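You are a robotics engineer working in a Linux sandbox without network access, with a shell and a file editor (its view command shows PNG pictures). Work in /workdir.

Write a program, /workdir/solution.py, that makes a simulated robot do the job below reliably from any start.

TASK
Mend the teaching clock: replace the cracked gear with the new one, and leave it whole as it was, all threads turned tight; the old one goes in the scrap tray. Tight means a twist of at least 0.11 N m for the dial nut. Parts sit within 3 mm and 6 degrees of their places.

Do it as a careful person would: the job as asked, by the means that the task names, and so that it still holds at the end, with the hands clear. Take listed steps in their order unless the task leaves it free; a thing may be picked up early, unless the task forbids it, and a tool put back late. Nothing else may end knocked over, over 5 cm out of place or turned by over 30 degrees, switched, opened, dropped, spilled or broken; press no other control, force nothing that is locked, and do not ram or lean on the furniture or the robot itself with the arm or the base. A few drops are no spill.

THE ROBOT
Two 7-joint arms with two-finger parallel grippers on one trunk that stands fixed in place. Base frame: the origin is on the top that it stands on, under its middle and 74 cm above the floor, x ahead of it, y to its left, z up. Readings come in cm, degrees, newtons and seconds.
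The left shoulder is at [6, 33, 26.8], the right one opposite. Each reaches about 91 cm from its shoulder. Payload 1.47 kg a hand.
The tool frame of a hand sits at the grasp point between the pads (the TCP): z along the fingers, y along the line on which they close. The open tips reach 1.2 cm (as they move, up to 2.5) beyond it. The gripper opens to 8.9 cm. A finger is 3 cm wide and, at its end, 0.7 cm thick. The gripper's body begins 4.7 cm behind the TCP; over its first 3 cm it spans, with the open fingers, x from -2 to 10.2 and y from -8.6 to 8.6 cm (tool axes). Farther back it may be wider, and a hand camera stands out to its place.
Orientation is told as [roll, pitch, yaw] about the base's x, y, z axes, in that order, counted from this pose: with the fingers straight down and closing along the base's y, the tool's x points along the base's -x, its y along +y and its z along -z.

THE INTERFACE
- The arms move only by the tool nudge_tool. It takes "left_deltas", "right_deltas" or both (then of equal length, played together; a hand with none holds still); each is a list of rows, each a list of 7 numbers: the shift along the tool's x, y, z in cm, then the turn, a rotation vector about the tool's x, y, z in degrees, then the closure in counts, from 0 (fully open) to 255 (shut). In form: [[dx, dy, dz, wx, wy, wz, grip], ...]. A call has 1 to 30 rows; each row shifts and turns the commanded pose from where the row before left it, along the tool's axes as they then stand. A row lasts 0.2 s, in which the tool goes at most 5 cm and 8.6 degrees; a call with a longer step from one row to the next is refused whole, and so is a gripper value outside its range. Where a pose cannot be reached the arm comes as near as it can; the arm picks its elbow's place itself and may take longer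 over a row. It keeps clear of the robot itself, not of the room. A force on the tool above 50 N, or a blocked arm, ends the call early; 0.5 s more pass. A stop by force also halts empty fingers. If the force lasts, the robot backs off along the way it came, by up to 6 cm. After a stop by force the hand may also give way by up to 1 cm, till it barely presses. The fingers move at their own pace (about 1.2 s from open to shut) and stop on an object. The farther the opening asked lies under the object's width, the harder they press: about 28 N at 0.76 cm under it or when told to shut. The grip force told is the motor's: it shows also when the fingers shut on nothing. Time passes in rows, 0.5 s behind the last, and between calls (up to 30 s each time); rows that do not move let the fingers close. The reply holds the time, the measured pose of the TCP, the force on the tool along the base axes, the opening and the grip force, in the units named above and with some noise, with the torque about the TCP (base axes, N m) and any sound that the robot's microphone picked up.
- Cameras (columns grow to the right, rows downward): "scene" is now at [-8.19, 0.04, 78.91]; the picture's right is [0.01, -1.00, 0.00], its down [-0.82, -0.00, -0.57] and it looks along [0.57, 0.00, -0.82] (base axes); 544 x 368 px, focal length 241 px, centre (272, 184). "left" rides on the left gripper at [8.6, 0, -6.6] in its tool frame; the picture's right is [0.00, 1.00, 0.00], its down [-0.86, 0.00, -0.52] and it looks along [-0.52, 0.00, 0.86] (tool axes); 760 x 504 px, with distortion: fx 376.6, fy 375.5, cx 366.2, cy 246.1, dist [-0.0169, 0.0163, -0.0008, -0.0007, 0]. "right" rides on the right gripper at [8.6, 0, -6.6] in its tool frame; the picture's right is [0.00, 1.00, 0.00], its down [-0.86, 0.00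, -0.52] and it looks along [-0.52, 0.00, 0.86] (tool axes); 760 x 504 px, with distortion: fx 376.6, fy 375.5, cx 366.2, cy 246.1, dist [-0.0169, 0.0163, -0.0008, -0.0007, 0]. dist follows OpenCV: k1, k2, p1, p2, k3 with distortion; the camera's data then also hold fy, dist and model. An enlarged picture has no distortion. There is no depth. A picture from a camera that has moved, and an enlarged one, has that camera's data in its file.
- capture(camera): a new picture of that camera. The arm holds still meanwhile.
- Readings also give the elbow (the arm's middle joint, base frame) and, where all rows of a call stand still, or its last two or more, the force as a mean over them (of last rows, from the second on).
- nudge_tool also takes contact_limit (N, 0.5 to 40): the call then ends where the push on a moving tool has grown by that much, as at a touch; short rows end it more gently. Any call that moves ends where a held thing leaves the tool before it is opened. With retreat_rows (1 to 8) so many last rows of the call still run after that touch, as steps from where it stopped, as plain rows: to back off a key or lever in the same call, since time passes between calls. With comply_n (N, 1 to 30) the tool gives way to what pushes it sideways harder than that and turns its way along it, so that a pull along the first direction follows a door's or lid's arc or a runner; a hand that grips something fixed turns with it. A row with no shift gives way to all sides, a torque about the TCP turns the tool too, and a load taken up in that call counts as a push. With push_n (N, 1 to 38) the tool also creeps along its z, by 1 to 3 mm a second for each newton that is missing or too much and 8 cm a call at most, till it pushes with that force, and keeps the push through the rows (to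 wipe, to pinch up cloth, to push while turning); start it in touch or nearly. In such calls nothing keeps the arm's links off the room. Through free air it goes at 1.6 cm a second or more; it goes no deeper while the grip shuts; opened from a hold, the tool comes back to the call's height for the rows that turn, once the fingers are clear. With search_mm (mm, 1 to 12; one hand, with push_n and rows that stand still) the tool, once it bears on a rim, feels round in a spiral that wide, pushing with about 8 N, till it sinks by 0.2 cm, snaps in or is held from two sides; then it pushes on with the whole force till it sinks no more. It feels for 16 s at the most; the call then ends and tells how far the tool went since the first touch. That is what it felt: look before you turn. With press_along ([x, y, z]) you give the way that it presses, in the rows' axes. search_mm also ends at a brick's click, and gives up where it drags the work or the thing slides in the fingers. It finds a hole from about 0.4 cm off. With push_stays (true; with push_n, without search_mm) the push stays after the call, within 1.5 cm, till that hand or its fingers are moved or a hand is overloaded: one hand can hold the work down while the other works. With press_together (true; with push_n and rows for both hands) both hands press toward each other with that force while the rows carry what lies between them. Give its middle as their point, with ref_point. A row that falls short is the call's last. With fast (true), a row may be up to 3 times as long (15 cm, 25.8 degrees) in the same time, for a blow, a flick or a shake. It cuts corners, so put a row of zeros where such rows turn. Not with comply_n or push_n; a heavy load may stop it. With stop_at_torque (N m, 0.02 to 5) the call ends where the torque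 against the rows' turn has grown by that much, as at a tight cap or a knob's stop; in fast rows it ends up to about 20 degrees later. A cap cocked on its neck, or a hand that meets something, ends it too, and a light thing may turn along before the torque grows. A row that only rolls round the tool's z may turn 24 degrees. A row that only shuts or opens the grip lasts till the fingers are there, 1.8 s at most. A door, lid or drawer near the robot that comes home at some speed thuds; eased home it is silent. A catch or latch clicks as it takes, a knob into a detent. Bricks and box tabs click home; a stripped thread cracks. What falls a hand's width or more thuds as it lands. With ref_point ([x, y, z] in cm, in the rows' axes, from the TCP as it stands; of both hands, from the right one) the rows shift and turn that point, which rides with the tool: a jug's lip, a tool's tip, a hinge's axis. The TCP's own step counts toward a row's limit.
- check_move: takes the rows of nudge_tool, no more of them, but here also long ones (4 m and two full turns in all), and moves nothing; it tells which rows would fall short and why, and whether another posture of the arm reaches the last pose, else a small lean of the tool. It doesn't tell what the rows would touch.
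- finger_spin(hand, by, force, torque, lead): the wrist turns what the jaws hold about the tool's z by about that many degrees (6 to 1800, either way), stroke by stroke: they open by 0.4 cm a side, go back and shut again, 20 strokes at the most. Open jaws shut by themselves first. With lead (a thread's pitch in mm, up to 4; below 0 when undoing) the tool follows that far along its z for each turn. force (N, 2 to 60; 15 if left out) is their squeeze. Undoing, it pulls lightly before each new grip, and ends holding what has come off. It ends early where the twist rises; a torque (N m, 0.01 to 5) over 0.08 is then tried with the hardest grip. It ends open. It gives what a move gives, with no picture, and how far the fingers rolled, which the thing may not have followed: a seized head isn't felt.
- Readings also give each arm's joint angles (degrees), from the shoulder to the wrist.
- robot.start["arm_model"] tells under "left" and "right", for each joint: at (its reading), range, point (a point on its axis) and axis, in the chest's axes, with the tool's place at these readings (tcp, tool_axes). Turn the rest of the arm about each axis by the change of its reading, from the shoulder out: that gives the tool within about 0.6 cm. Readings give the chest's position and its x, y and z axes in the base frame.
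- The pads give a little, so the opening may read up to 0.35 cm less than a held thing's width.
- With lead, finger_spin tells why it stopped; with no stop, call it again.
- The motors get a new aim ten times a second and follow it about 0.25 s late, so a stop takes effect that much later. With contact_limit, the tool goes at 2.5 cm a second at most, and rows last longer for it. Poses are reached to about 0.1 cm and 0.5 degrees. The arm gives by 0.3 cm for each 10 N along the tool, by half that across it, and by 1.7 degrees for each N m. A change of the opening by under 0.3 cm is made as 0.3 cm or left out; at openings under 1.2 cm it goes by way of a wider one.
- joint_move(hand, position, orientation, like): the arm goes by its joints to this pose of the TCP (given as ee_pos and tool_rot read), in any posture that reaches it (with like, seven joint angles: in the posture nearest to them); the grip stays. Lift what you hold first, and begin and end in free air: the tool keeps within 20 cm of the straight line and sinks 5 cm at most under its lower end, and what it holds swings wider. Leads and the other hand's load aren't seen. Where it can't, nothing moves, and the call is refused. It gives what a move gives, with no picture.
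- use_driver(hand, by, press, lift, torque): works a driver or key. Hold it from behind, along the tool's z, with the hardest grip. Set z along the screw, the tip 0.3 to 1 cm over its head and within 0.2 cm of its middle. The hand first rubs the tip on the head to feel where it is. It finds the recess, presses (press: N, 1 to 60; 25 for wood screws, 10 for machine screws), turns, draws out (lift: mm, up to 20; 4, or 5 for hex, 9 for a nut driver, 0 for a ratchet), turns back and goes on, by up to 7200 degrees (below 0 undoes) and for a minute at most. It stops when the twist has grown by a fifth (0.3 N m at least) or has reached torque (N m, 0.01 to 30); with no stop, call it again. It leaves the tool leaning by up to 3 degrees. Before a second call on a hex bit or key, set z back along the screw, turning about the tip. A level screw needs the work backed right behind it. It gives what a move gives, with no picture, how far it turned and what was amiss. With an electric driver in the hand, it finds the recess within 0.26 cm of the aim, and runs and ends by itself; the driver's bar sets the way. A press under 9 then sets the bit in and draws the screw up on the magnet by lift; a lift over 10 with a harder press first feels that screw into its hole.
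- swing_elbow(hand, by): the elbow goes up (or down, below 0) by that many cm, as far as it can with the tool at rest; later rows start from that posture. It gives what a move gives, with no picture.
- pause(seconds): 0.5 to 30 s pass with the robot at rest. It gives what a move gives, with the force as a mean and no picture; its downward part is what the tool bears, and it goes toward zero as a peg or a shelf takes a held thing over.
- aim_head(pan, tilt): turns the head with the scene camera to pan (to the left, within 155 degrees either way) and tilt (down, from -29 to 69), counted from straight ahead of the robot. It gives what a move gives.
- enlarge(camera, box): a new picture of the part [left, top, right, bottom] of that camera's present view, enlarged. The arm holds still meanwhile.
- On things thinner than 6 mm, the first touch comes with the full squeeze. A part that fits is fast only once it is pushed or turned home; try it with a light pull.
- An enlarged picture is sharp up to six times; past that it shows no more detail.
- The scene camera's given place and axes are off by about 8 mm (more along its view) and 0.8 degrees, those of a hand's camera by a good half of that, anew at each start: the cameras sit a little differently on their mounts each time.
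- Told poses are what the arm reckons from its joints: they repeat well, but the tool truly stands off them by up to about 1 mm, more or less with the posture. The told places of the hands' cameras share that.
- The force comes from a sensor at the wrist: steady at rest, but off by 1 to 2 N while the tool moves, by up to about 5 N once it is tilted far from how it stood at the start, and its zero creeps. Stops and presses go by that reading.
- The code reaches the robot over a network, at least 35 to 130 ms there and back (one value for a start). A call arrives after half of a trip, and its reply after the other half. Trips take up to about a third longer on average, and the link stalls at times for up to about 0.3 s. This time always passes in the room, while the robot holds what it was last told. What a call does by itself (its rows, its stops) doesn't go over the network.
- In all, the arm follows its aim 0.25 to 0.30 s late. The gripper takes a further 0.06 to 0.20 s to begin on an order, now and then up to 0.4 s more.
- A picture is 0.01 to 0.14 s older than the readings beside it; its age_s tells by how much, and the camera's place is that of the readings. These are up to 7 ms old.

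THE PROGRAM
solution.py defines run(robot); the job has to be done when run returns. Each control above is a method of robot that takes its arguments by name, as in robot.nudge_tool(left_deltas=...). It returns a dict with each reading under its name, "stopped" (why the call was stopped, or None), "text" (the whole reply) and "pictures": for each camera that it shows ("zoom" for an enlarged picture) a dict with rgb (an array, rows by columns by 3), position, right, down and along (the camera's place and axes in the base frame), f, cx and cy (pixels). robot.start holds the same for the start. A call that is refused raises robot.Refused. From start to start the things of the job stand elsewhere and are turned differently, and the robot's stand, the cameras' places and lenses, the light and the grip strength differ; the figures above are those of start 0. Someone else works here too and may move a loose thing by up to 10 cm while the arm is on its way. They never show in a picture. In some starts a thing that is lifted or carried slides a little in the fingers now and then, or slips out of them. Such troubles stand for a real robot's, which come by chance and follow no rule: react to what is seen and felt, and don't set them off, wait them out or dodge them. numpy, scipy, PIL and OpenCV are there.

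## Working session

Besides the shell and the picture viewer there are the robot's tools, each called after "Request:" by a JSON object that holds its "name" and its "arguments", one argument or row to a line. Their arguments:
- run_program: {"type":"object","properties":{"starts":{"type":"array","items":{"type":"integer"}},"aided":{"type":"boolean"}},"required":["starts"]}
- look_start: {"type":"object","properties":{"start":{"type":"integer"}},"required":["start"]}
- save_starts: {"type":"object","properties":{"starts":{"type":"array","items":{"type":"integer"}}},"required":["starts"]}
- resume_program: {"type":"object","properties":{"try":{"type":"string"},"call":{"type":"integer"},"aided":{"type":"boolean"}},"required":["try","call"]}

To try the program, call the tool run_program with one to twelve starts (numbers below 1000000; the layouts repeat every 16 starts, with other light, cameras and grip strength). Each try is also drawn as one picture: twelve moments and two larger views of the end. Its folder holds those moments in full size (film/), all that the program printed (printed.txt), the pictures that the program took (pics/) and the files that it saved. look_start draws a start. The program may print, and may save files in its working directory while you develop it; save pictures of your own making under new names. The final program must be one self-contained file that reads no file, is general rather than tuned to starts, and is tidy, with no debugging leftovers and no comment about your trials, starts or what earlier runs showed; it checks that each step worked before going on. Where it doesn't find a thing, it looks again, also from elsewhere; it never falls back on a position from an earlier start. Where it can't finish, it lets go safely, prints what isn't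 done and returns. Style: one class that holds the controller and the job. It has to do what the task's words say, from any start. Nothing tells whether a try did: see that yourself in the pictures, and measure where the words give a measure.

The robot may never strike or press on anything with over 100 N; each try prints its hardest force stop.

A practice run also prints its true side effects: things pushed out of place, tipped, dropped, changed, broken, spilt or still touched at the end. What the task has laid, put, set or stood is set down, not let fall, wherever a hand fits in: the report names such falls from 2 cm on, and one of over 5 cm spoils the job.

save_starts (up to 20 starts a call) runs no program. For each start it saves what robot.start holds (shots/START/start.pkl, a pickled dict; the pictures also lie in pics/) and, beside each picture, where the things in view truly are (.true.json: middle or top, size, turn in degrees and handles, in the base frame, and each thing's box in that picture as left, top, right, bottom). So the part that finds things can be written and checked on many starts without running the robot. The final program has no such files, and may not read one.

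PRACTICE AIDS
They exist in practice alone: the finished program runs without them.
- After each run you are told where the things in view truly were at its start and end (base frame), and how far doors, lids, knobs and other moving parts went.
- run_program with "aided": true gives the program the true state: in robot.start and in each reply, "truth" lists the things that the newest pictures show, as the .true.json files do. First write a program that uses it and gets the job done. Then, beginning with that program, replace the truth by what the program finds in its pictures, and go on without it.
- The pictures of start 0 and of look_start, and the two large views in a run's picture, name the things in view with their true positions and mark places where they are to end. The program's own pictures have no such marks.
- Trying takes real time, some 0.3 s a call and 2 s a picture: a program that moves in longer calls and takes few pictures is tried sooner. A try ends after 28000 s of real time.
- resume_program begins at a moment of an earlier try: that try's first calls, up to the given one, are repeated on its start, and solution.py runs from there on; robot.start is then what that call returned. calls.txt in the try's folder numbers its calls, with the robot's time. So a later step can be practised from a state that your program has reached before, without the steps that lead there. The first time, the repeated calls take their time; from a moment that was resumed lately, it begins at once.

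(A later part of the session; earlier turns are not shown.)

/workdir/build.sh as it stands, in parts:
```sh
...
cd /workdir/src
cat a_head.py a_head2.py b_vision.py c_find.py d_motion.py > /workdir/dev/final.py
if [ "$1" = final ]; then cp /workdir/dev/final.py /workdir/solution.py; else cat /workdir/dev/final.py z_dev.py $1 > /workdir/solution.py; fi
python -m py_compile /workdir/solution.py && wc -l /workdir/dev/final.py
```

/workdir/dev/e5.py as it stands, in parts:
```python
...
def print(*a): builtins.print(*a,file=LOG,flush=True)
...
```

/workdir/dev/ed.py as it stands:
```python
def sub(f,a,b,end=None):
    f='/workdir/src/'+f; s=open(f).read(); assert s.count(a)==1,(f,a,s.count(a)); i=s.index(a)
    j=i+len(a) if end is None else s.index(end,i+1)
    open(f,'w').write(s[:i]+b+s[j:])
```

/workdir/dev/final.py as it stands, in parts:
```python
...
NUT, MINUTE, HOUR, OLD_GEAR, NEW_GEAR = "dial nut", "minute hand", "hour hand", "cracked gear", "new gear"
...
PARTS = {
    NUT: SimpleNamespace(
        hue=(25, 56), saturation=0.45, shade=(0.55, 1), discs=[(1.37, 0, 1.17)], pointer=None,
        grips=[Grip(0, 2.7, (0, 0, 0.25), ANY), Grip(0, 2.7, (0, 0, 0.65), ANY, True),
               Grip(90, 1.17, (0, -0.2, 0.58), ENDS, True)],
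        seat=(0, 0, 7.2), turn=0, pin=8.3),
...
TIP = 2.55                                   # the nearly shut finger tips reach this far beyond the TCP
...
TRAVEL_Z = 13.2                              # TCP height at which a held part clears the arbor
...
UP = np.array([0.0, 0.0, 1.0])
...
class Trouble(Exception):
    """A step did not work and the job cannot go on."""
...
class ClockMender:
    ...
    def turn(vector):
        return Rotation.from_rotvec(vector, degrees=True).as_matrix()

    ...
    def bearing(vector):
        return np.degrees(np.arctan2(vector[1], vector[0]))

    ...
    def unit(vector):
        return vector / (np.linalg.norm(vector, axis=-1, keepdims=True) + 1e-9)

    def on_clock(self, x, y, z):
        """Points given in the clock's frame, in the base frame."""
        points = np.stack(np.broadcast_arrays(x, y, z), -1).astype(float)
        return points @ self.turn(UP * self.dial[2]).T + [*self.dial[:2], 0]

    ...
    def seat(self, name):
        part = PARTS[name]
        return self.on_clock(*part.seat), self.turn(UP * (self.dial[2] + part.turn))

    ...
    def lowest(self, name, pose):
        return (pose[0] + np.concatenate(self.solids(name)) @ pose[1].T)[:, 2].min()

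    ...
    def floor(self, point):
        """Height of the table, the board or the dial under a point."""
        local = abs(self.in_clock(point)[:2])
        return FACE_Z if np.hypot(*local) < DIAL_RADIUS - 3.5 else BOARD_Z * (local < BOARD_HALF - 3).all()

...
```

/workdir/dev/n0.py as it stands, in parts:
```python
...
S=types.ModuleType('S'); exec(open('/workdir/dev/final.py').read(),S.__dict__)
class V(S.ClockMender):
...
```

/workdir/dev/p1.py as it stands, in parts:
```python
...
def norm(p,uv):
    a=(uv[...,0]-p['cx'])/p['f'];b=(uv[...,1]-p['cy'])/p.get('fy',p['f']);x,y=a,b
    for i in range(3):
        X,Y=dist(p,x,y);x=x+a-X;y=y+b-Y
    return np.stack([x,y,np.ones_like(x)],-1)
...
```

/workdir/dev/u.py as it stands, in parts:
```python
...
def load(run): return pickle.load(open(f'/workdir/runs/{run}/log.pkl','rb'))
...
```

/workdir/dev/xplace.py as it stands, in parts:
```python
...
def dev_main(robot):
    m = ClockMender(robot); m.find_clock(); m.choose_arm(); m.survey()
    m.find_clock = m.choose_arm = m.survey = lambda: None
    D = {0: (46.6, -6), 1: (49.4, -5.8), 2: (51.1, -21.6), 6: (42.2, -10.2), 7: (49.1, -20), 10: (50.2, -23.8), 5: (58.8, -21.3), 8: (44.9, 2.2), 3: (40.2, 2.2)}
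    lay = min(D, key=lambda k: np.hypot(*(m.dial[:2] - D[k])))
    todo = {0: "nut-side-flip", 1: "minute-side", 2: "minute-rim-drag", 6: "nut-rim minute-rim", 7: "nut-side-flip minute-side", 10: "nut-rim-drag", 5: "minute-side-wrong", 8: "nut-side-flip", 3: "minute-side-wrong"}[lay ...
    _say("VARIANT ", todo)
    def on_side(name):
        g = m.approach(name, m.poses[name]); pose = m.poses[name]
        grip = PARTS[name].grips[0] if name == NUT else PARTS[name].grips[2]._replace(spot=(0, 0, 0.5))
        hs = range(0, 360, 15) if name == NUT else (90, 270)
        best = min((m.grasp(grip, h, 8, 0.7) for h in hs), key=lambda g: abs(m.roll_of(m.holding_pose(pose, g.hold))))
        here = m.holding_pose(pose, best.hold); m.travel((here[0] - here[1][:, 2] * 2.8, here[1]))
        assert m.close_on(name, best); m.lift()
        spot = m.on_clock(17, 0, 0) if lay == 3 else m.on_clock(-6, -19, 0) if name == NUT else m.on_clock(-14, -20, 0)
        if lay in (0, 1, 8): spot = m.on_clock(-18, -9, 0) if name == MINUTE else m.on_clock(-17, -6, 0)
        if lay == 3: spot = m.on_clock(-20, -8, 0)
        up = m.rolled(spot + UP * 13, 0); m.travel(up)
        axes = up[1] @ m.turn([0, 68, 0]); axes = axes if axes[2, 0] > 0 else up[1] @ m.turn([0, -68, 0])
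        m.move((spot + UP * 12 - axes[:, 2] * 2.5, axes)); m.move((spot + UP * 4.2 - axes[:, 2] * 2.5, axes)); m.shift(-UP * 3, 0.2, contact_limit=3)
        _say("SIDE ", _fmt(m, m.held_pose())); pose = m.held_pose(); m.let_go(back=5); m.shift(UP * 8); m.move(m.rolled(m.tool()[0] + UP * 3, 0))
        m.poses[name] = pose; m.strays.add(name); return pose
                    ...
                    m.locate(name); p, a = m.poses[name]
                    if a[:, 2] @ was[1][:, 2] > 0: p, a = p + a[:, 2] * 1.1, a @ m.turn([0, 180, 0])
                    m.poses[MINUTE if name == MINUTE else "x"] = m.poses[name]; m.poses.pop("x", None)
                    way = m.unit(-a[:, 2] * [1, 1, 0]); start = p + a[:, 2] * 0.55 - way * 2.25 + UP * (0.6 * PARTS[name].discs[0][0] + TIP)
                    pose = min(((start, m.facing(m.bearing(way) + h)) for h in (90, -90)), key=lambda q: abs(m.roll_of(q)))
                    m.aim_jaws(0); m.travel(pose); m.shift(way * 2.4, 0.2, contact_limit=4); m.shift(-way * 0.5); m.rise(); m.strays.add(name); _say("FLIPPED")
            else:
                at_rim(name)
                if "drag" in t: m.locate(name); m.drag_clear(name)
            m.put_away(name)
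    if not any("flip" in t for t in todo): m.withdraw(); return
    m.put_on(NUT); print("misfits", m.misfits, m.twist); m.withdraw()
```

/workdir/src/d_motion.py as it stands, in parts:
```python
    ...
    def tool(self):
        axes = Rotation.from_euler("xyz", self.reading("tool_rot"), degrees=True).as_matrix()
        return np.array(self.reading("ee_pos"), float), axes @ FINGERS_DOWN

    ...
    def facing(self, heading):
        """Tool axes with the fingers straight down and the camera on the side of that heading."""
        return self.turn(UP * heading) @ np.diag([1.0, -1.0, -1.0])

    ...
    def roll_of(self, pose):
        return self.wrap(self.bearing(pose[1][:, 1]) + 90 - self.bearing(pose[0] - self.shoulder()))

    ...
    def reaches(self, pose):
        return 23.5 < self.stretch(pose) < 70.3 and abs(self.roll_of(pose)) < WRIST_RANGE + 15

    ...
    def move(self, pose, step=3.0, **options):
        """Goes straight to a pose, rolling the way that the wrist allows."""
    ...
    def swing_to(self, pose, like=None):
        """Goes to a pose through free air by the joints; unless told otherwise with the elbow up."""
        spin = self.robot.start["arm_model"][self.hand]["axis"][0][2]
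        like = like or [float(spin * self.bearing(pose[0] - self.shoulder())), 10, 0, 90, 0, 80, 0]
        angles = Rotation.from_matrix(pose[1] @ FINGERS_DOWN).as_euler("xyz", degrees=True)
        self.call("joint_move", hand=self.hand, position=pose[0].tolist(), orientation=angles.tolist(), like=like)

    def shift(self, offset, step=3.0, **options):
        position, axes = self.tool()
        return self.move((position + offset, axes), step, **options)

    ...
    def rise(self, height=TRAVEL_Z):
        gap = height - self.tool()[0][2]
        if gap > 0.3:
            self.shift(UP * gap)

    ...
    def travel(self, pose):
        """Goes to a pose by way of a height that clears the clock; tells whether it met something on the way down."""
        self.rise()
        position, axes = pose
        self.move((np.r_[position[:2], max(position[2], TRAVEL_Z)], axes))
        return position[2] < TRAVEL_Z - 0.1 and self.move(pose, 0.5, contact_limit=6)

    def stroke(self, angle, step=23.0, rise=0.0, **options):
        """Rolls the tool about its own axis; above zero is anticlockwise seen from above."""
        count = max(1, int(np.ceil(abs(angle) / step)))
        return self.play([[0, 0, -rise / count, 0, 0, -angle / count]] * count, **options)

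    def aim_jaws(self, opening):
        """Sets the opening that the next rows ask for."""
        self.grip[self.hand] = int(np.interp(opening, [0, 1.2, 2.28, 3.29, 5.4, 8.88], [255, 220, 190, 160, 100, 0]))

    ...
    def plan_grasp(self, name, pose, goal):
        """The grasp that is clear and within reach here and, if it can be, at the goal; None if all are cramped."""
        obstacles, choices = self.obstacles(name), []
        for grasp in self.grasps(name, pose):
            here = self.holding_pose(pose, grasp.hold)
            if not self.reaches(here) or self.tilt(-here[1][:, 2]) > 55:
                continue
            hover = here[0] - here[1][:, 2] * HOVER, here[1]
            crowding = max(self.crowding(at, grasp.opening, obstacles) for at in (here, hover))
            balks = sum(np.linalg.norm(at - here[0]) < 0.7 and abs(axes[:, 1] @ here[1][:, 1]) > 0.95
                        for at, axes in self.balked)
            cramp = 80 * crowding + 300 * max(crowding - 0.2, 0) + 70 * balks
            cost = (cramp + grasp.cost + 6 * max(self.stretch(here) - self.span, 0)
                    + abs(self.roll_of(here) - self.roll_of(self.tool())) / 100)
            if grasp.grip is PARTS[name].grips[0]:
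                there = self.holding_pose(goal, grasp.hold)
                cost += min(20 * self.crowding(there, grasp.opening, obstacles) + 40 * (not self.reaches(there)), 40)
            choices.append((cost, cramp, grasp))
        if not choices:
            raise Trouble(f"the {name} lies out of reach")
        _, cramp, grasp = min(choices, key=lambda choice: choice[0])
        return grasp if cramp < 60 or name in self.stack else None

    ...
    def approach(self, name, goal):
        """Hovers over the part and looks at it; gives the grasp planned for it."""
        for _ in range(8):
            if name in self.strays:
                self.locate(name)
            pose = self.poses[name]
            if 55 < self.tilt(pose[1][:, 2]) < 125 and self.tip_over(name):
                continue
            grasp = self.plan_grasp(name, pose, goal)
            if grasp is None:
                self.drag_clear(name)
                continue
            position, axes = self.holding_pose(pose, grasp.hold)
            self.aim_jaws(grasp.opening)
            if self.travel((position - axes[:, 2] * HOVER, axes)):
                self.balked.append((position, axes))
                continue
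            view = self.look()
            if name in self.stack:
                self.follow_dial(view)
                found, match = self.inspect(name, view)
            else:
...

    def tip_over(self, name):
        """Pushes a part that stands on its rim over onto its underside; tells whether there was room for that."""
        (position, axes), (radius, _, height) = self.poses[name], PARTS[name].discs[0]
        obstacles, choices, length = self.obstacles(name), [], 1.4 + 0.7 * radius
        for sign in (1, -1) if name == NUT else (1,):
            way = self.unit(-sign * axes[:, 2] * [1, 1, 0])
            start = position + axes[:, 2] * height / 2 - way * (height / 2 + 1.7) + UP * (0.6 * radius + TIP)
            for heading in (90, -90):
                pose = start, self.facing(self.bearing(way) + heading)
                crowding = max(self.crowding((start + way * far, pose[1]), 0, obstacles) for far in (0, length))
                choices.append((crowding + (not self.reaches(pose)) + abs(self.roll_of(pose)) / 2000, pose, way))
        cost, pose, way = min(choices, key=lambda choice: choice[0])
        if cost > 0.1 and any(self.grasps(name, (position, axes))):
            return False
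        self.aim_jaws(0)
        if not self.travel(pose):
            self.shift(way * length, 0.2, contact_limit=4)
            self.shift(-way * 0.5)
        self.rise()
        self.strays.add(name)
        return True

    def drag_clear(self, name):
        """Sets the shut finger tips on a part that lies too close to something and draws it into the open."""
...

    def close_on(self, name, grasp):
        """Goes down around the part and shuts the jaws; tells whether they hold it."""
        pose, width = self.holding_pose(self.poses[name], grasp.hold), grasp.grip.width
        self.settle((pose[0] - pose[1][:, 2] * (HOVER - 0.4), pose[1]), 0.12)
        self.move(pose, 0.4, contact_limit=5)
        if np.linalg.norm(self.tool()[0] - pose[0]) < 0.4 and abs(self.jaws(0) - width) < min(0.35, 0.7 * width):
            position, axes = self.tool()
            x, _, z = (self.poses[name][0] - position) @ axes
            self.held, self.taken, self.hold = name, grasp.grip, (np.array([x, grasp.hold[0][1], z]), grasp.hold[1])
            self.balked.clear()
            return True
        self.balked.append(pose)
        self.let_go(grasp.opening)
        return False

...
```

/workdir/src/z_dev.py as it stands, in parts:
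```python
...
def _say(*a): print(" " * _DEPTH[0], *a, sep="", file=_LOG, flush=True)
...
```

```bash
cd /workdir/src; cat > /tmp/e6.py <<'E'
from ed import sub
f='d_motion.py'
sub(f,'''    def tip_over(self, name):''','''    def shove(self, name, middle, reach, ways, length):
        """Pushes a part with the side of the shut fingers; tells whether there was room for that.

        The tips aim at middle and meet the part that reach before it. ways: (cost, direction) to choose from.
        """
        obstacles, choices = self.obstacles(name), []
        for (cost, way), heading, aside in product(ways, (90, -90), (0, -0.8, 0.8)):
            axes = self.facing(self.bearing(way) + heading)
            start = middle - way * (reach + 1.7) + axes[:, 0] * aside + UP * TIP
            crowding = max(self.crowding((start + way * far, axes), 0, obstacles) for far in np.linspace(0, length, 4))
            if crowding < 0.2 and self.reaches((start, axes)):
                choices.append((cost + 5 * crowding + abs(aside) + abs(self.roll_of((start, axes))) / 500, start, axes, way))
        if not choices:
            return False
        _, start, axes, way = min(choices, key=lambda choice: choice[0])
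        self.aim_jaws(0)
        if not self.travel((start, axes)):
            self.shift(way * length, 0.2, contact_limit=4)
            self.shift(-way * 0.5)
        self.rise()
        self.strays.add(name)
        self.balked.clear()
        return True

    def tip_over(self, name):
        """Pushes a part that stands on its rim over onto its underside."""
        (position, axes), (radius, _, height) = self.poses[name], PARTS[name].discs[0]
        way = self.unit(-axes[:, 2] * [1, 1, 0])
        ways = [(0, way), (0, -way)] if name == NUT else [(0, way)]
        return self.shove(name, position + axes[:, 2] * height / 2 + UP * 0.6 * radius, height / 2, ways, 1.4 + 0.7 * radius)

    def push_clear(self, name):
        """Pushes a part that lies too close to something into the open."""
        (position, axes), obstacles, ways = self.poses[name], self.obstacles(name), []
        middle = np.r_[position[:2], self.lowest(name, (position, axes)) + 0.3]
        walls = obstacles[obstacles[:, 3] > middle[2]]
        for angle in range(0, 360, 15):
            way = self.turn(UP * angle)[:, 0]
            track = middle + np.arange(5.0)[:, None] * way
            room = (np.linalg.norm(track[:, None, :2] - walls[:, :2], axis=2) - walls[:, 2]).min(1)
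            clear = room.min() > min(room[0], PARTS[name].discs[0][0] + 0.3) - 0.15
            if clear and (not PARTS[name].pointer or way @ axes[:, 0] > -0.3):
                ways.append((10 * (self.floor(track[-1]) < self.floor(middle)) - min(room[-1], 5), way))
        return self.shove(name, middle, PARTS[name].discs[0][0], ways, 6)

''',end='    def close_on(self')
sub(f,'''            if grasp is None:
                self.drag_clear(name)
                continue
''','''            if grasp is None:
                if not self.push_clear(name):
                    raise Trouble(f"the {name} lies where the fingers cannot get at it")
                continue
''')
sub(f,'''        if not choices:
            raise Trouble(f"the {name} lies out of reach")
        _, cramp, grasp = min(choices, key=lambda choice: choice[0])
''','''        _, cramp, grasp = min(choices, key=lambda choice: choice[0], default=(0, 0, None))
''')
sub(f,'''        position, axes = pose
        self.move((np.r_[position[:2], max(position[2], TRAVEL_Z)], axes))
        return position[2] <''','''        position, axes = pose
        above = np.r_[position[:2], max(position[2], TRAVEL_Z)], axes
        self.move(above)
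        if np.linalg.norm(self.tool()[0] - above[0]) > 2 and self.reaches(above):     # the arm is in an awkward posture
            self.rise(24)
            self.swing_to((np.r_[position[:2], 24], axes))
            self.move(above)
        return position[2] <''')
sub('z_dev.py','drag_clear','push_clear')
E
PYTHONPATH=../dev python /tmp/e6.py; cd ../dev; python - <<'E'
s=open('xplace.py').read()
a=s.index('    todo = {0'); b=s.index('    _say("VARIANT')
s=s[:a]+'''    todo = {0: "minute-rim-drag", 1: "nut-rim-drag", 2: "nut-side-flip", 6: "minute-rim-drag", 7: "minute-side", 10: "nut-side minute-side-wrong", 4: "nut-side-flip", 8: "minute-rim-drag"}[lay].split()\n'''+s[b:]
s=s.replace('5: (58.8, -21.3)','4: (51.9, -20.4)').replace('m.grasp(grip, h, 8, 0.7)','m.grasp(grip, h, -12, 0, 1.0)')
a=s.index('        spot = m.on_clock(17, 0, 0)'); b=s.index('        up = m.rolled')
s=s[:a]+'        spot = m.on_clock(24, 1, 0)\n'+s[b:]
s=s.replace('68','64').replace('m.drag_clear(name)','m.push_clear(name)').replace('+ 0.1\n','- 0.1\n').replace('2.75','2.9')
open('xplace.py','w').write(s)
E
cd ..; ./build.sh /workdir/dev/xplace.py; cd dev; cat > n31.py <<'E'
from n0 import *
def pose(m,x,y,z,r,p,w): return m.on_clock(x,y,z), m.turn(S.UP*m.dial[2])@Rot.from_euler('xyz',[r,p,w],degrees=True).as_matrix()
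for run,n,p,stack,v in (('021_start66',S.MINUTE,(12.49,-2.5,1.9,180,4,93),2,12),('021_start69',S.MINUTE,(-11.85,-6.96,2,179,4,96),2,12),('021_start69',S.NUT,(-13,0,.8,0,0,96),2,12),('021_start69',S.NUT,(3,2.5,4.3,0,0,96),3,12),('021_start69',S.NUT,(5,0,2.8,0,0,96),3,12),('021_start69',S.NUT,(0,5,2.8,0,0,96),3,12)):
    m=V(run); sts=pickle.load(open(f'/workdir/runs/{run}/states.pkl','rb'))
    m.v(v); k=sorted(sts)[1]; m.__dict__.update(pickle.loads(sts[k])); m.stack=m.stack[:stack]; m.poses[n]=P=pose(m,*p)
    m.travel=lambda p:print('  travel',m.f(p)); m.shift=lambda o,*a,**k:print('  shift',(o@m.turn(S.UP*m.dial[2])).round(1)); m.rise=lambda:0
    g=m.plan_grasp(n,P,m.seat(n)); print(p, g and (g.grip[:3],g.cost)); t0=time.time(); print(m.push_clear(n),time.time()-t0)
E
OMP_NUM_THREADS=1 python n31.py
```

```text
1500 /workdir/dev/final.py
(12.49, -2.5, 1.9, 180, 4, 93) None
  travel <12.59 -5.39 3.61|180 0.0 -14>
  shift [1.5 5.8 0. ]
  shift [-0.1 -0.5  0. ]
True 0.03891730308532715
(-11.85, -6.96, 2, 179, 4, 96) None
False 0.032354116439819336
(-13, 0, 0.8, 0, 0, 96) ((0, 2.7, (0, 0, 0.65)), 49.2)
  travel <-13.34 -3.15 3.65|180 0.0 8>
  shift [-0.9  5.9  0. ]
  shift [ 0.1 -0.5  0. ]
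True 0.09518051147460938
(3, 2.5, 4.3, 0, 0, 96) None
False 0.06158900260925293
(5, 0, 2.8, 0, 0, 96) ((0, 2.7, (0, 0, 0.25)), 0.0)
False 0.1387805938720703
(0, 5, 2.8, 0, 0, 96) ((0, 2.7, (0, 0, 0.25)), 0.0)
False 0.1272296905517578
```

```bash
cd /workdir; ls; wc -l src/*.py; cat build.sh; cat src/a_head.py src/a_head2.py
```

```text
__pycache__
build.sh
dev
pics
runs
shots
solution.py
src
src_v1
src_v2
start0
   85 src/a_head.py
   22 src/a_head2.py
  354 src/b_vision.py
  122 src/c_find.py
  917 src/d_motion.py
   63 src/z_dev.py
 1563 total
#!/bin/bash
cd /workdir/src
cat a_head.py a_head2.py b_vision.py c_find.py d_motion.py > /workdir/dev/final.py
if [ "$1" = final ]; then cp /workdir/dev/final.py /workdir/solution.py; else cat /workdir/dev/final.py z_dev.py $1 > /workdir/solution.py; fi
python -m py_compile /workdir/solution.py && wc -l /workdir/dev/final.py
"""Mends the teaching clock: swaps the cracked gear for the new one and rebuilds the dial.

Lengths are in cm, angles in degrees. A pose is a pair (position, rotation matrix) in the base
frame. The clock's frame has x toward the 3 and y toward the 12. A part's frame lies in the middle
of its underside, with z along its bore and x along its pointer.
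"""
from collections import namedtuple
from contextlib import contextmanager
from functools import cache
from itertools import product
from types import SimpleNamespace

import cv2
import numpy as np
from scipy.optimize import least_squares
from scipy.spatial.transform import Rotation

NUT, MINUTE, HOUR, OLD_GEAR, NEW_GEAR = "dial nut", "minute hand", "hour hand", "cracked gear", "new gear"

# A way to take a part that lies rolled so far about its x: the width between the fingers, the spot
# between their tips and the headings open to the hand. A makeshift grip only serves to move it aside.
Grip = namedtuple("Grip", "roll width spot headings makeshift", defaults=[False])
ANY, ALONG, ENDS = range(0, 360, 15), (0, 180, -15, 15, 165, 195), (0, 180)

# hue, saturation, shade: its colour.  discs: (radius, bottom, top).
# pointer: (half width, neck, barb, tip, bottom, top).  grips: the one for mounting comes first.
# handle: (x, z) of the other hand's finger tips when that takes it by its flat end.
# seat, turn: its place on the clock.  pin: height of the top of the pin that it slides over.
GEAR = dict(discs=[(3.24, 0.05, 0.45), (0.95, 0, 2.1)], pointer=None,
            grips=[Grip(0, 1.6, (0, 0, 0.8), ANY), Grip(180, 6.4, (0, 0, 1.05), ANY)],
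            handle=(1.8, 0.25), seat=(0, -4.2, 2.8), turn=0, pin=4.4)
PARTS = {
    NUT: SimpleNamespace(
        hue=(25, 56), saturation=0.45, shade=(0.55, 1), discs=[(1.37, 0, 1.17)], pointer=None,
        grips=[Grip(0, 2.7, (0, 0, 0.25), ANY), Grip(0, 2.7, (0, 0, 0.65), ANY, True),
               Grip(90, 1.17, (0, -0.2, 0.58), ENDS, True)],
        seat=(0, 0, 7.2), turn=0, pin=8.3),
    MINUTE: SimpleNamespace(
        hue=(205, 250), saturation=0.33, shade=(0.4, 1), discs=[(1.08, 0, 1.07)],
        pointer=(0.3, 7.58, 0.61, 9.18, 0.12, 0.44),
        grips=[Grip(0, 2.2, (0, 0, 0.25), ALONG), Grip(180, 2.2, (0, 0, 0.8), ALONG),
               Grip(0, 2.2, (0, 0, 0.56), ANY, True),
               *[Grip(roll, width, (x, y, z), ENDS, True) for x in (3, 4.4, 5.8) for roll, width, y, z in (
                   (0, 0.6, 0, 0.12), (180, 0.6, 0, 0.48), (90, 0.32, -0.35, 0.28), (-90, 0.32, 0.35, 0.28))]],
        handle=(6.2, 0.28), seat=(0, 0, 5.98), turn=90, pin=8.3),
    HOUR: SimpleNamespace(
        hue=(338, 374), saturation=0.33, shade=(0.4, 1), discs=[(3.44, 0.03, 0.47), (1.1, 0, 2.1)],
        pointer=(0.45, 4.6, 0.82, 6.21, 1.27, 1.57),
        grips=[Grip(0, 2.2, (0, 0, 0.75), ALONG), Grip(180, 6.8, (0, 0, 1.05), ALONG),
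               Grip(0, 1.6, (5.2, 0, 1.0), ENDS, True), Grip(180, 1.6, (5.2, 0, 1.6), ENDS, True)],
        handle=(3.9, 1.42), seat=(0, 0, 3.82), turn=0, pin=8.3),
    OLD_GEAR: SimpleNamespace(hue=(40, 64), saturation=0.27, shade=(0.3, 0.58), **GEAR),
    NEW_GEAR: SimpleNamespace(hue=(38, 62), saturation=0.42, shade=(0.58, 1), **GEAR),
}

BOARD_Z, FACE_Z, TRAY_Z = 0.8, 2.8, 1.2      # heights of the board, the dial's face, the tray's floor
BOARD_HALF = np.array([30.5, 15.0])
FACE_RADIUS, DIAL_RADIUS, TRAY_HALF = 10.79, 11.6, 5.5
PITCH = 0.125                                # of the nut's thread
TIGHT, TIGHTEN_TO = 0.11, 0.19               # N m

LYING = [0.6, 0.6, 0.04, 2, 2, 6]            # how far a part that lies at rest may be off its known pose
SEATED = [0.04, 0.04, 0.4, 1.5, 1.5, 8]      # and one that sits on its pin

TIP = 2.55                                   # the nearly shut finger tips reach this far beyond the TCP
HOVER = 2.8                                  # the hand looks at a part from so far above its grasp
TRAVEL_Z = 13.2                              # TCP height at which a held part clears the arbor
WRIST_RANGE = 145                            # roll either way from "camera away from the shoulder"
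UP = np.array([0.0, 0.0, 1.0])
FINGERS_DOWN = np.diag([-1.0, 1.0, -1.0])    # the tool's axes at roll, pitch and yaw zero


class Trouble(Exception):
    """A step did not work and the job cannot go on."""


class Slipped(Trouble):
    """The part is no longer held well; it has to be found and taken anew."""


class Blocked(Trouble):
    """The arm met something where it expected free air."""


class ClockMender:
    def __init__(self, robot):
        self.robot = robot
        self.state = robot.start
        self.hand = "right"
        self.grip = {"left": 0, "right": 0}
        self.span = 69.0                     # how far from the shoulder the wrist may go without need
        self.mount = np.zeros(6)             # error of the hand camera's place and axes
        self.white = np.ones(3)              # colour of the dial's face
        self.dial = None                     # x, y and turn of the dial
        self.tray = None
        self.bare = None                     # points of the board, and their distance from anything on it
        self.poses = {}                      # where each part was seen last
        self.stack = [OLD_GEAR, HOUR, MINUTE, NUT]     # what sits on the clock, from below
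        self.misfits = set()                 # parts on the clock that do not sit right
        self.strays = set()                  # parts that got away and lie nobody knows how
        self.balked = []                     # tool poses at which the fingers did not get around a part
        self.held = None
        self.taken = None                    # the grip on the held part
        self.hold = None                     # pose of the held part in the tool's frame
        self.scrapped = False
        self.twist = 0.0
```

```bash
cd /workdir; cat src/b_vision.py
```

```text
    # ------------------------------------------------------------------ geometry

    @staticmethod
    def turn(vector):
        return Rotation.from_rotvec(vector, degrees=True).as_matrix()

    @staticmethod
    def wrap(angle):
        return (angle + 180) % 360 - 180

    @staticmethod
    def bearing(vector):
        return np.degrees(np.arctan2(vector[1], vector[0]))

    @staticmethod
    def tilt(axis):
        return np.degrees(np.arccos(np.clip(axis[2], -1, 1)))

    @staticmethod
    def unit(vector):
        return vector / (np.linalg.norm(vector, axis=-1, keepdims=True) + 1e-9)

    def on_clock(self, x, y, z):
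        """Points given in the clock's frame, in the base frame."""
        points = np.stack(np.broadcast_arrays(x, y, z), -1).astype(float)
        return points @ self.turn(UP * self.dial[2]).T + [*self.dial[:2], 0]

    def in_clock(self, point):
        return (point - [*self.dial[:2], 0]) @ self.turn(UP * self.dial[2])

    def seat(self, name):
        part = PARTS[name]
        return self.on_clock(*part.seat), self.turn(UP * (self.dial[2] + part.turn))

    # ------------------------------------------------------------------ cameras

    def view_of(self, picture, on_hand):
        axes = Rotation.from_matrix(np.array([picture[k] for k in ("right", "down", "along")]).T).as_matrix()
        view = SimpleNamespace(
            rgb=picture["rgb"].astype(np.float32), origin=np.array(picture["position"]), axes=axes,
            focal=np.array([picture["f"], picture.get("fy", picture["f"])]),
            centre=np.array([picture["cx"], picture["cy"]]), dist=picture.get("dist"), on_hand=on_hand,
            tool=self.tool(), opening=self.reading("opening"))
        view.hidden = self.finger_mask(view) if on_hand else np.zeros(view.rgb.shape[:2], bool)
        return view

    def camera(self, view, mount=None):
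        """Place and axes of the camera, with the error of its mount taken out."""
        if not view.on_hand:
            return view.origin, view.axes
        mount = self.mount if mount is None else mount
        return view.origin + view.axes @ mount[:3], view.axes @ self.turn(mount[3:])

    @staticmethod
    def distort(view, xy):
        if view.dist is None:
            return xy
        k1, k2, p1, p2, k3 = view.dist
        x, y = xy[..., 0], xy[..., 1]
        r2 = x * x + y * y
        gain = 1 + r2 * (k1 + r2 * (k2 + r2 * k3))
        return np.stack([x * gain + 2 * p1 * x * y + p2 * (r2 + 2 * x * x),
                         y * gain + p1 * (r2 + 2 * y * y) + 2 * p2 * x * y], -1)

    def project(self, view, points):
        origin, axes = self.camera(view)
        local = (points - origin) @ axes
        xy = np.clip(local[..., :2] / np.maximum(local[..., 2:], 1e-3), -2, 2)
        return self.distort(view, xy) * view.focal + view.centre

    def rays(self, view, pixels, mount=None):
        origin, axes = self.camera(view, mount)
        xy = (pixels - view.centre) / view.focal
        xy = 2 * xy - self.distort(view, xy)
        return origin, np.concatenate([xy, np.ones_like(xy[..., :1])], -1) @ axes.T

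    def on_plane(self, view, pixels, z, mount=None):
        origin, rays = self.rays(view, pixels, mount)
        return origin + rays * (z - origin[2]) / np.minimum(rays[..., 2:], -1e-3)

    def sample(self, view, points):
        """Colours at a grid of points, and which of the points the view shows."""
        pixels = self.project(view, points).astype(np.float32)
        shown = cv2.remap((~view.hidden).astype(np.uint8), pixels, None, cv2.INTER_NEAREST)
        return cv2.remap(view.rgb, pixels, None, cv2.INTER_LINEAR), shown > 0

    @staticmethod
    def finger_tip(opening):
        return np.interp(opening, [3.3, 5.4, 8.9], [TIP, 2.28, 1.28])

    def finger_mask(self, view):
        position, axes = view.tool
        inner = view.opening / 2 - 0.05
        tip = self.finger_tip(view.opening)
        # Pad, its carrier and the linkage, each as cross sections (half width in x, y from, y to, z).
        pieces = [[(1.5, inner, inner + 0.85, tip), (1.55, inner, inner + 1.1, tip - 4.2)],
                  [(1.0, inner + 0.5, inner + 1.45, tip - 1.75), (1.3, inner + 0.5, inner + 1.9, tip - 4.2)],
                  [(1.4, inner + 0.3, inner + 2.3, tip - 4.1), (2.0, inner * 0.4, 6.5, -4.7)]]
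        mask = np.zeros(view.rgb.shape[:2], np.uint8)
        for side in (-1, 1):
            for piece in pieces:
                corners = np.array([(x, side * y, z) for half, *ys, z in piece for x in (-half, half) for y in ys])
                pixels = self.project(view, position + corners @ axes.T)
                cv2.fillConvexPoly(mask, cv2.convexHull(pixels.round().astype(np.int32)), 1)
        return mask > 0

    def hsv(self, view):
        if not hasattr(view, "hsv"):
            gain = (self.white.mean() / self.white).astype(np.float32)
            smooth = cv2.GaussianBlur(view.rgb, (0, 0), 0.7) * gain + 4
            view.hsv = cv2.cvtColor(smooth / 255, cv2.COLOR_RGB2HSV)
        return view.hsv

    # ------------------------------------------------------------------ seeing the dial

    @staticmethod
    def ring(dial, radius, angle, z):
        angle = np.radians(angle + dial[2])
        return np.stack(np.broadcast_arrays(dial[0] + radius * np.cos(angle), dial[1] + radius * np.sin(angle), z), -1)

    @staticmethod
    def greenness(colours):
        return (colours[..., 1] - colours[..., 0]) / (colours.sum(-1) + 30)

    def spot_dial(self, view):
        """Rough middle of the green ring, or None."""
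        x, y = np.meshgrid(np.arange(0, 110, 0.4), np.arange(-80, 80, 0.4))
        colours, shown = self.sample(view, np.stack([x, y, np.full_like(x, FACE_Z)], -1))
        green = np.clip(self.greenness(colours), -0.05, 0.12) * shown
        radius = np.hypot(*np.mgrid[-30:31, -30:31]) * 0.4
        rim, face = abs(radius - 11.3) < 0.5, abs(radius - 9.8) < 0.5
        score = cv2.filter2D(green, -1, rim / rim.sum() - face / face.sum(), borderType=cv2.BORDER_CONSTANT)
        best = np.unravel_index(score.argmax(), score.shape)
        return np.array([x[best], y[best], 0.0]) if score[best] > 0.025 else None

    def rim_pixels(self, view, dial, z, span):
        """Pixels at which the white face meets the green ring."""
        radii, angles = np.linspace(-span, span, 41) + FACE_RADIUS, np.arange(3, 360, 6.0)
        colours, shown = self.sample(view, self.ring(dial, radii, angles[:, None], z))
        points = []
        for angle, red, green, seen in zip(angles, colours[..., 0], self.greenness(colours), shown):
            drop = np.where(green[6:] - green[:-6] > 0.03, red[:-6] - red[6:], 0)
            first = max(drop.argmax() - 3, 0)
            edge = red[first:first + 13]
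            if drop.max() > 15 and edge[0] > 1.6 * edge[-1] and seen[first:first + 13].all():
                half = (edge[0] + edge[-1]) / 2
                i = np.argmax(edge < half)
                at = first + i - (half - edge[i]) / (edge[i - 1] - edge[i])
                points.append(self.ring(dial, radii[0] + at * span / 20, angle, z))
        return self.project(view, np.reshape(points, (-1, 3)))

    def tick_pixels(self, view, dial, z):
        """Pixels of the minute marks that are in plain sight, and their angles on the dial."""
        angles, across = np.arange(0, 360, 6.0), np.linspace(-2.4, 2.4, 33)
        strips = [self.sample(view, self.ring(dial, r, angles[:, None] + across, z)) for r in (10.0, 10.1, 10.2)]
        colours = np.mean([strip[0] for strip in strips], 0)
        light = colours.mean(-1)
        paper = np.linspace(light[:, :4].mean(1), light[:, -4:].mean(1), len(across)).T + 1
        ink = 1 - light / paper
        weight = np.clip(ink - 0.4 * ink.max(1, keepdims=True), 0, None)
        offset = weight @ across / (weight.sum(1) + 1e-9)
        plain = (strips[1][1].all(1) & (ink.max(1) > 0.08) & (ink.min(1) > -0.15) & (paper.min(1) > 50)
                 & (abs(paper[:, 0] / paper[:, -1] - 1) < 0.1)
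                 & ((np.ptp(colours, axis=-1) / (colours.max(-1) + 1)).max(1) < 0.35))
        return self.project(view, self.ring(dial, 10.1, angles + offset, z)[plain]), angles[plain]

    def numerals_turn(self, view, dial, z):
        """By how much the red numerals stand turned against the given dial."""
        drawing = np.zeros((600, 600), np.float32)
        for hour in range(1, 13):
            (width, height), _ = cv2.getTextSize(str(hour), cv2.FONT_HERSHEY_SIMPLEX, 1.4, 4)
            x, y = 300 + 212 * np.sin(hour * np.pi / 6), 300 - 212 * np.cos(hour * np.pi / 6)
            cv2.putText(drawing, str(hour), (int(x - width / 2) + 2, int(y + height / 2) - 1),
                        cv2.FONT_HERSHEY_SIMPLEX, 1.4, 1.0, 4)
        radii, angles = np.linspace(7.3, 9.6, 20)[:, None], np.arange(0, 360, 0.5)
        spots = (300 + self.ring((0, 0, 0), radii, angles, 0)[..., :2] * [25, -25]).astype(np.float32)
        wanted = cv2.remap(cv2.GaussianBlur(drawing, (0, 0), 2.5), spots, None, cv2.INTER_LINEAR)
        colours, shown = self.sample(view, self.ring(dial, radii, angles, z))
        red = -self.greenness(colours)
        red = np.clip(red - np.median(red[shown]), 0, 0.15) * shown
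        wanted -= cv2.blur(wanted, (15, 9))
        match = np.fft.irfft(np.fft.rfft(red) * np.fft.rfft(wanted).conj()).sum(0)
        return angles[match.argmax()]

    def dial_errors(self, view, marks, dial, z, mount=None):
        rim, ticks, angles = marks
        radial = np.linalg.norm(self.on_plane(view, rim, z - 0.03, mount)[:, :2] - dial[:2], axis=1) - FACE_RADIUS
        spots, angles = self.on_plane(view, ticks, z, mount)[:, :2] - dial[:2], np.radians(angles + dial[2])
        return np.r_[radial, spots[:, 1] * np.cos(angles) - spots[:, 0] * np.sin(angles)]

    def measure_dial(self, view, dial, known_turn=True):
        """The dial's (x, y, turn) and height as this view shows them, and the marks used; or None."""
        state = np.r_[dial, FACE_Z]
        for span in (1.6, 0.7, 0.45):
            marks = self.rim_pixels(view, state, state[3], span), np.zeros((0, 2)), np.zeros(0)
            if len(marks[0]) < 15:
                return None
            if span < 0.5:
                if not known_turn:
                    state[2] = self.wrap(state[2] + self.numerals_turn(view, state, state[3]))
                marks = marks[0], *self.tick_pixels(view, state, state[3])
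            start = state
            result = least_squares(lambda s: np.r_[self.dial_errors(view, marks, s, s[3]), 0.01 * (s - start)],
                                   start, loss="soft_l1", f_scale=0.03)
            state = result.x
        return (state[:3], state[3], marks) if np.median(abs(result.fun)) < 0.1 else None

    def calibrate(self, views):
        """Fits the hand camera's mount and the dial's pose to views from several sides."""
        seen = []
        for view in views:
            rough = self.spot_dial(view)
            found = self.measure_dial(view, rough, known_turn=False) if rough is not None else None
            if found:
                seen.append((view, *found))
        agreeing = max(([other for other in seen if abs(self.wrap(other[1][2] - one[1][2])) < 4] for one in seen),
                       key=len, default=[])
        if len(agreeing) < 3:
            return False
        # Unknowns: the mount, the dial, and a small shift for each view, since the arm's readings are a little off.
        spread = np.r_[0.5, 0.5, 0.7, 0.5, 0.5, 0.5, 99, 99, 99, np.full(3 * len(agreeing), 0.04)]
        start = np.r_[np.zeros(6), agreeing[0][1], np.zeros(3 * len(agreeing))]

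        def errors(s):
            gaps = [self.dial_errors(view, marks, s[6:9] + [*shift[:2], 0], FACE_Z + shift[2], s[:6])
                    for (view, _, _, marks), shift in zip(agreeing, s[9:].reshape(-1, 3))]
            return np.r_[0.5 * np.arcsinh(np.concatenate(gaps) / 0.025), (s - start) / spread]

        result = least_squares(errors, start)
        if np.median(abs(result.fun)) > 0.6:
            return False
        self.mount, self.dial = result.x[:6], result.x[6:9]
        colours, shown = self.sample(agreeing[0][0], self.ring(self.dial, np.array([[9.6]]), np.arange(360), FACE_Z))
        self.white = np.median(colours[shown], 0)
        for view in views:
            view.hidden = self.finger_mask(view)
        return True

    # ------------------------------------------------------------------ seeing the parts

    def colour_mask(self, view, name):
        part, hsv = PARTS[name], self.hsv(view)
        low, high = part.hue
        mask = ((hsv[..., 0] - low) % 360 < high - low) & (hsv[..., 1] > part.saturation)
        if name == NUT and self.held != NUT and NUT not in self.stack:      # its wall mirrors the grey board
            mask |= (abs(hsv[..., 0] - 46) < 7) & (hsv[..., 1] > 0.27) & (hsv[..., 2] < 0.5 * self.white.mean() / 255)
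        return mask & ~view.hidden

    @staticmethod
    @cache
    def solids(name):
        """The corners of the convex pieces that make up a part."""
        part, angles = PARTS[name], np.linspace(0, 2 * np.pi, 40, endpoint=False)
        prisms = [(1.002 * radius * np.c_[np.cos(angles), np.sin(angles)], *ends) for radius, *ends in part.discs]
        if part.pointer:
            half, neck, barb, tip, *ends = part.pointer
            prisms.append(([(0, -half), (0, half), (neck + 0.5, -half), (neck + 0.5, half)], *ends))
            prisms.append(([(neck, -barb), (neck, barb), (tip, 0)], *ends))
        return [np.array([(x, y, z) for x, y in outline for z in ends]) for outline, *ends in prisms]

    def lowest(self, name, pose):
        return (pose[0] + np.concatenate(self.solids(name)) @ pose[1].T)[:, 2].min()

    def outline_gap(self, name, pose, origin, rays):
        """How far each ray passes outside the part (below zero: through it)."""
        ahead = self.unit(pose[0] - origin)
        right = self.unit(np.cross(ahead, np.eye(3)[abs(ahead).argmin()]))
        plane = np.c_[right, np.cross(ahead, right)]
        spots, gaps = rays @ plane / np.maximum(rays @ ahead, 1e-3)[:, None], []
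        for corners in self.solids(name):
            corners = pose[0] + corners @ pose[1].T - origin
            depth = np.maximum(corners @ ahead, 1e-3)
            flat = corners @ plane / depth[:, None]
            hull = flat[cv2.convexHull(flat.astype(np.float32), returnPoints=False)[:, 0]]
            normals = self.unit((np.roll(hull, -1, 0) - hull)[:, ::-1] * [1e3, -1e3])
            gaps.append((spots @ normals.T - (hull * normals).sum(1)).max(1) * depth.mean())
        return np.min(gaps, 0)

    @staticmethod
    def sharpen(view, mask, edge):
        """Moves edge pixels to where the colour is halfway between inside and outside."""
        soft = cv2.GaussianBlur(mask.astype(np.float32), (0, 0), 2)
        columns, rows = edge.astype(int).T
        normal = np.c_[cv2.Sobel(soft, -1, 1, 0)[rows, columns], cv2.Sobel(soft, -1, 0, 1)[rows, columns]]
        normal /= np.linalg.norm(normal, axis=1, keepdims=True) + 1e-9
        for _ in range(2):
            line = edge[:, None] + normal[:, None] * np.linspace(-2.5, 2.5, 11)[:, None]
            colours = cv2.remap(view.rgb, line.astype(np.float32), None, cv2.INTER_LINEAR, borderMode=cv2.BORDER_REPLICATE)
            change = colours[:, -1] - colours[:, 0]
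            share = np.einsum("nkc,nc->nk", colours - colours[:, :1], change) / ((change ** 2).sum(1)[:, None] + 1e-6)
            edge = edge + normal * 5.5 * (0.5 - np.clip(share, 0, 1).mean(1, keepdims=True))
        return edge

    def silhouette(self, view, name, position):
        """Rays along the edge of the part's colour, and a grid of rays with what they meet."""
        radius = PARTS[name].discs[0][0]
        scale = view.focal[0] / np.linalg.norm(position - view.origin)
        mask = self.colour_mask(view, name).astype(np.uint8)
        if radius > 3:
            teeth = 2 * int(np.ceil(0.3 * scale)) + 1
            mask = cv2.morphologyEx(mask, cv2.MORPH_CLOSE, cv2.getStructuringElement(cv2.MORPH_ELLIPSE, (teeth, teeth)))
        margin = 2 * int(np.ceil(0.06 * scale)) + 3
        unsure = cv2.dilate(view.hidden.astype(np.uint8), np.ones((margin, margin))) > 0
        rows, columns = np.nonzero((mask[:, 1:] != mask[:, :-1]) & ~unsure[:, 1:])
        edge = np.c_[columns + 0.5, rows]
        rows, columns = np.nonzero((mask[1:] != mask[:-1]) & ~unsure[1:])
        edge = np.r_[edge, np.c_[columns, rows + 0.5]][:30000]
        if radius < 3 and len(edge):
            edge = self.sharpen(view, mask, edge)
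        step = max(1, int(0.12 * scale))
        rows, columns = np.mgrid[:mask.shape[0]:step, :mask.shape[1]:step].reshape(2, -1)
        pixels = np.c_[columns, rows]
        near = np.linalg.norm(pixels - self.project(view, position), axis=1) < 14 * scale
        keep = near & ~unsure[rows, columns]
        hsv = self.hsv(view)[rows[keep], columns[keep]]
        own = mask[rows[keep], columns[keep]] > 0
        origin, edge = self.rays(view, edge)
        return SimpleNamespace(origin=origin, edge=edge, grid=self.rays(view, pixels[keep])[1], own=own,
                               other=~own & (hsv[:, 1] > 0.4) & (hsv[:, 2] > 0.15), cell=(step / scale) ** 2)

    def fit(self, name, shapes, pose, spread, frame=np.eye(3), covered=False):
        """Lays the part's outline on its silhouettes; gives the pose and a match from 0 to 1.

        spread: how far the pose may be off (three shifts, three turns, along the axes of frame).
        covered: other parts may lie over it.
        """
        def posed(s):
            return pose[0] + frame @ s[:3], self.turn(frame @ s[3:]) @ pose[1]

        spread, state = np.array(spread, float), np.zeros(6)
        for band, soft in ((0.9, 0.25), (0.45, 0.08), (0.2, 0.03)):
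            edges = []
            for shape in shapes:
                near = shape.edge[abs(self.outline_gap(name, posed(state), shape.origin, shape.edge)) < band]
                edges.append((shape.origin, near[::len(near) // 250 + 1]))
            count = sum(len(rays) for _, rays in edges)
            if count < 25:
                return pose, 0.0

            def errors(s):
                at = posed(s * spread)
                gap = np.concatenate([self.outline_gap(name, at, *edge) for edge in edges]) / soft
                return np.r_[np.sign(gap) * np.sqrt(np.log1p(gap ** 2) * 60 * len(shapes) / count), s]

            state = least_squares(errors, state / spread, max_nfev=12, ftol=1e-3).x * spread
        both = either = area = 0
        for shape in shapes:
            gap = self.outline_gap(name, posed(state), shape.origin, shape.grid)
            inside = (gap < 0) & ~(shape.other & covered)
            both += (inside & shape.own).sum()
            either += (inside | shape.own & (gap < 0.5)).sum()
            area += inside.sum() * shape.cell / len(shapes)
        return posed(state), both / either if area > 0.6 * PARTS[name].discs[0][0] ** 2 else 0.0
```

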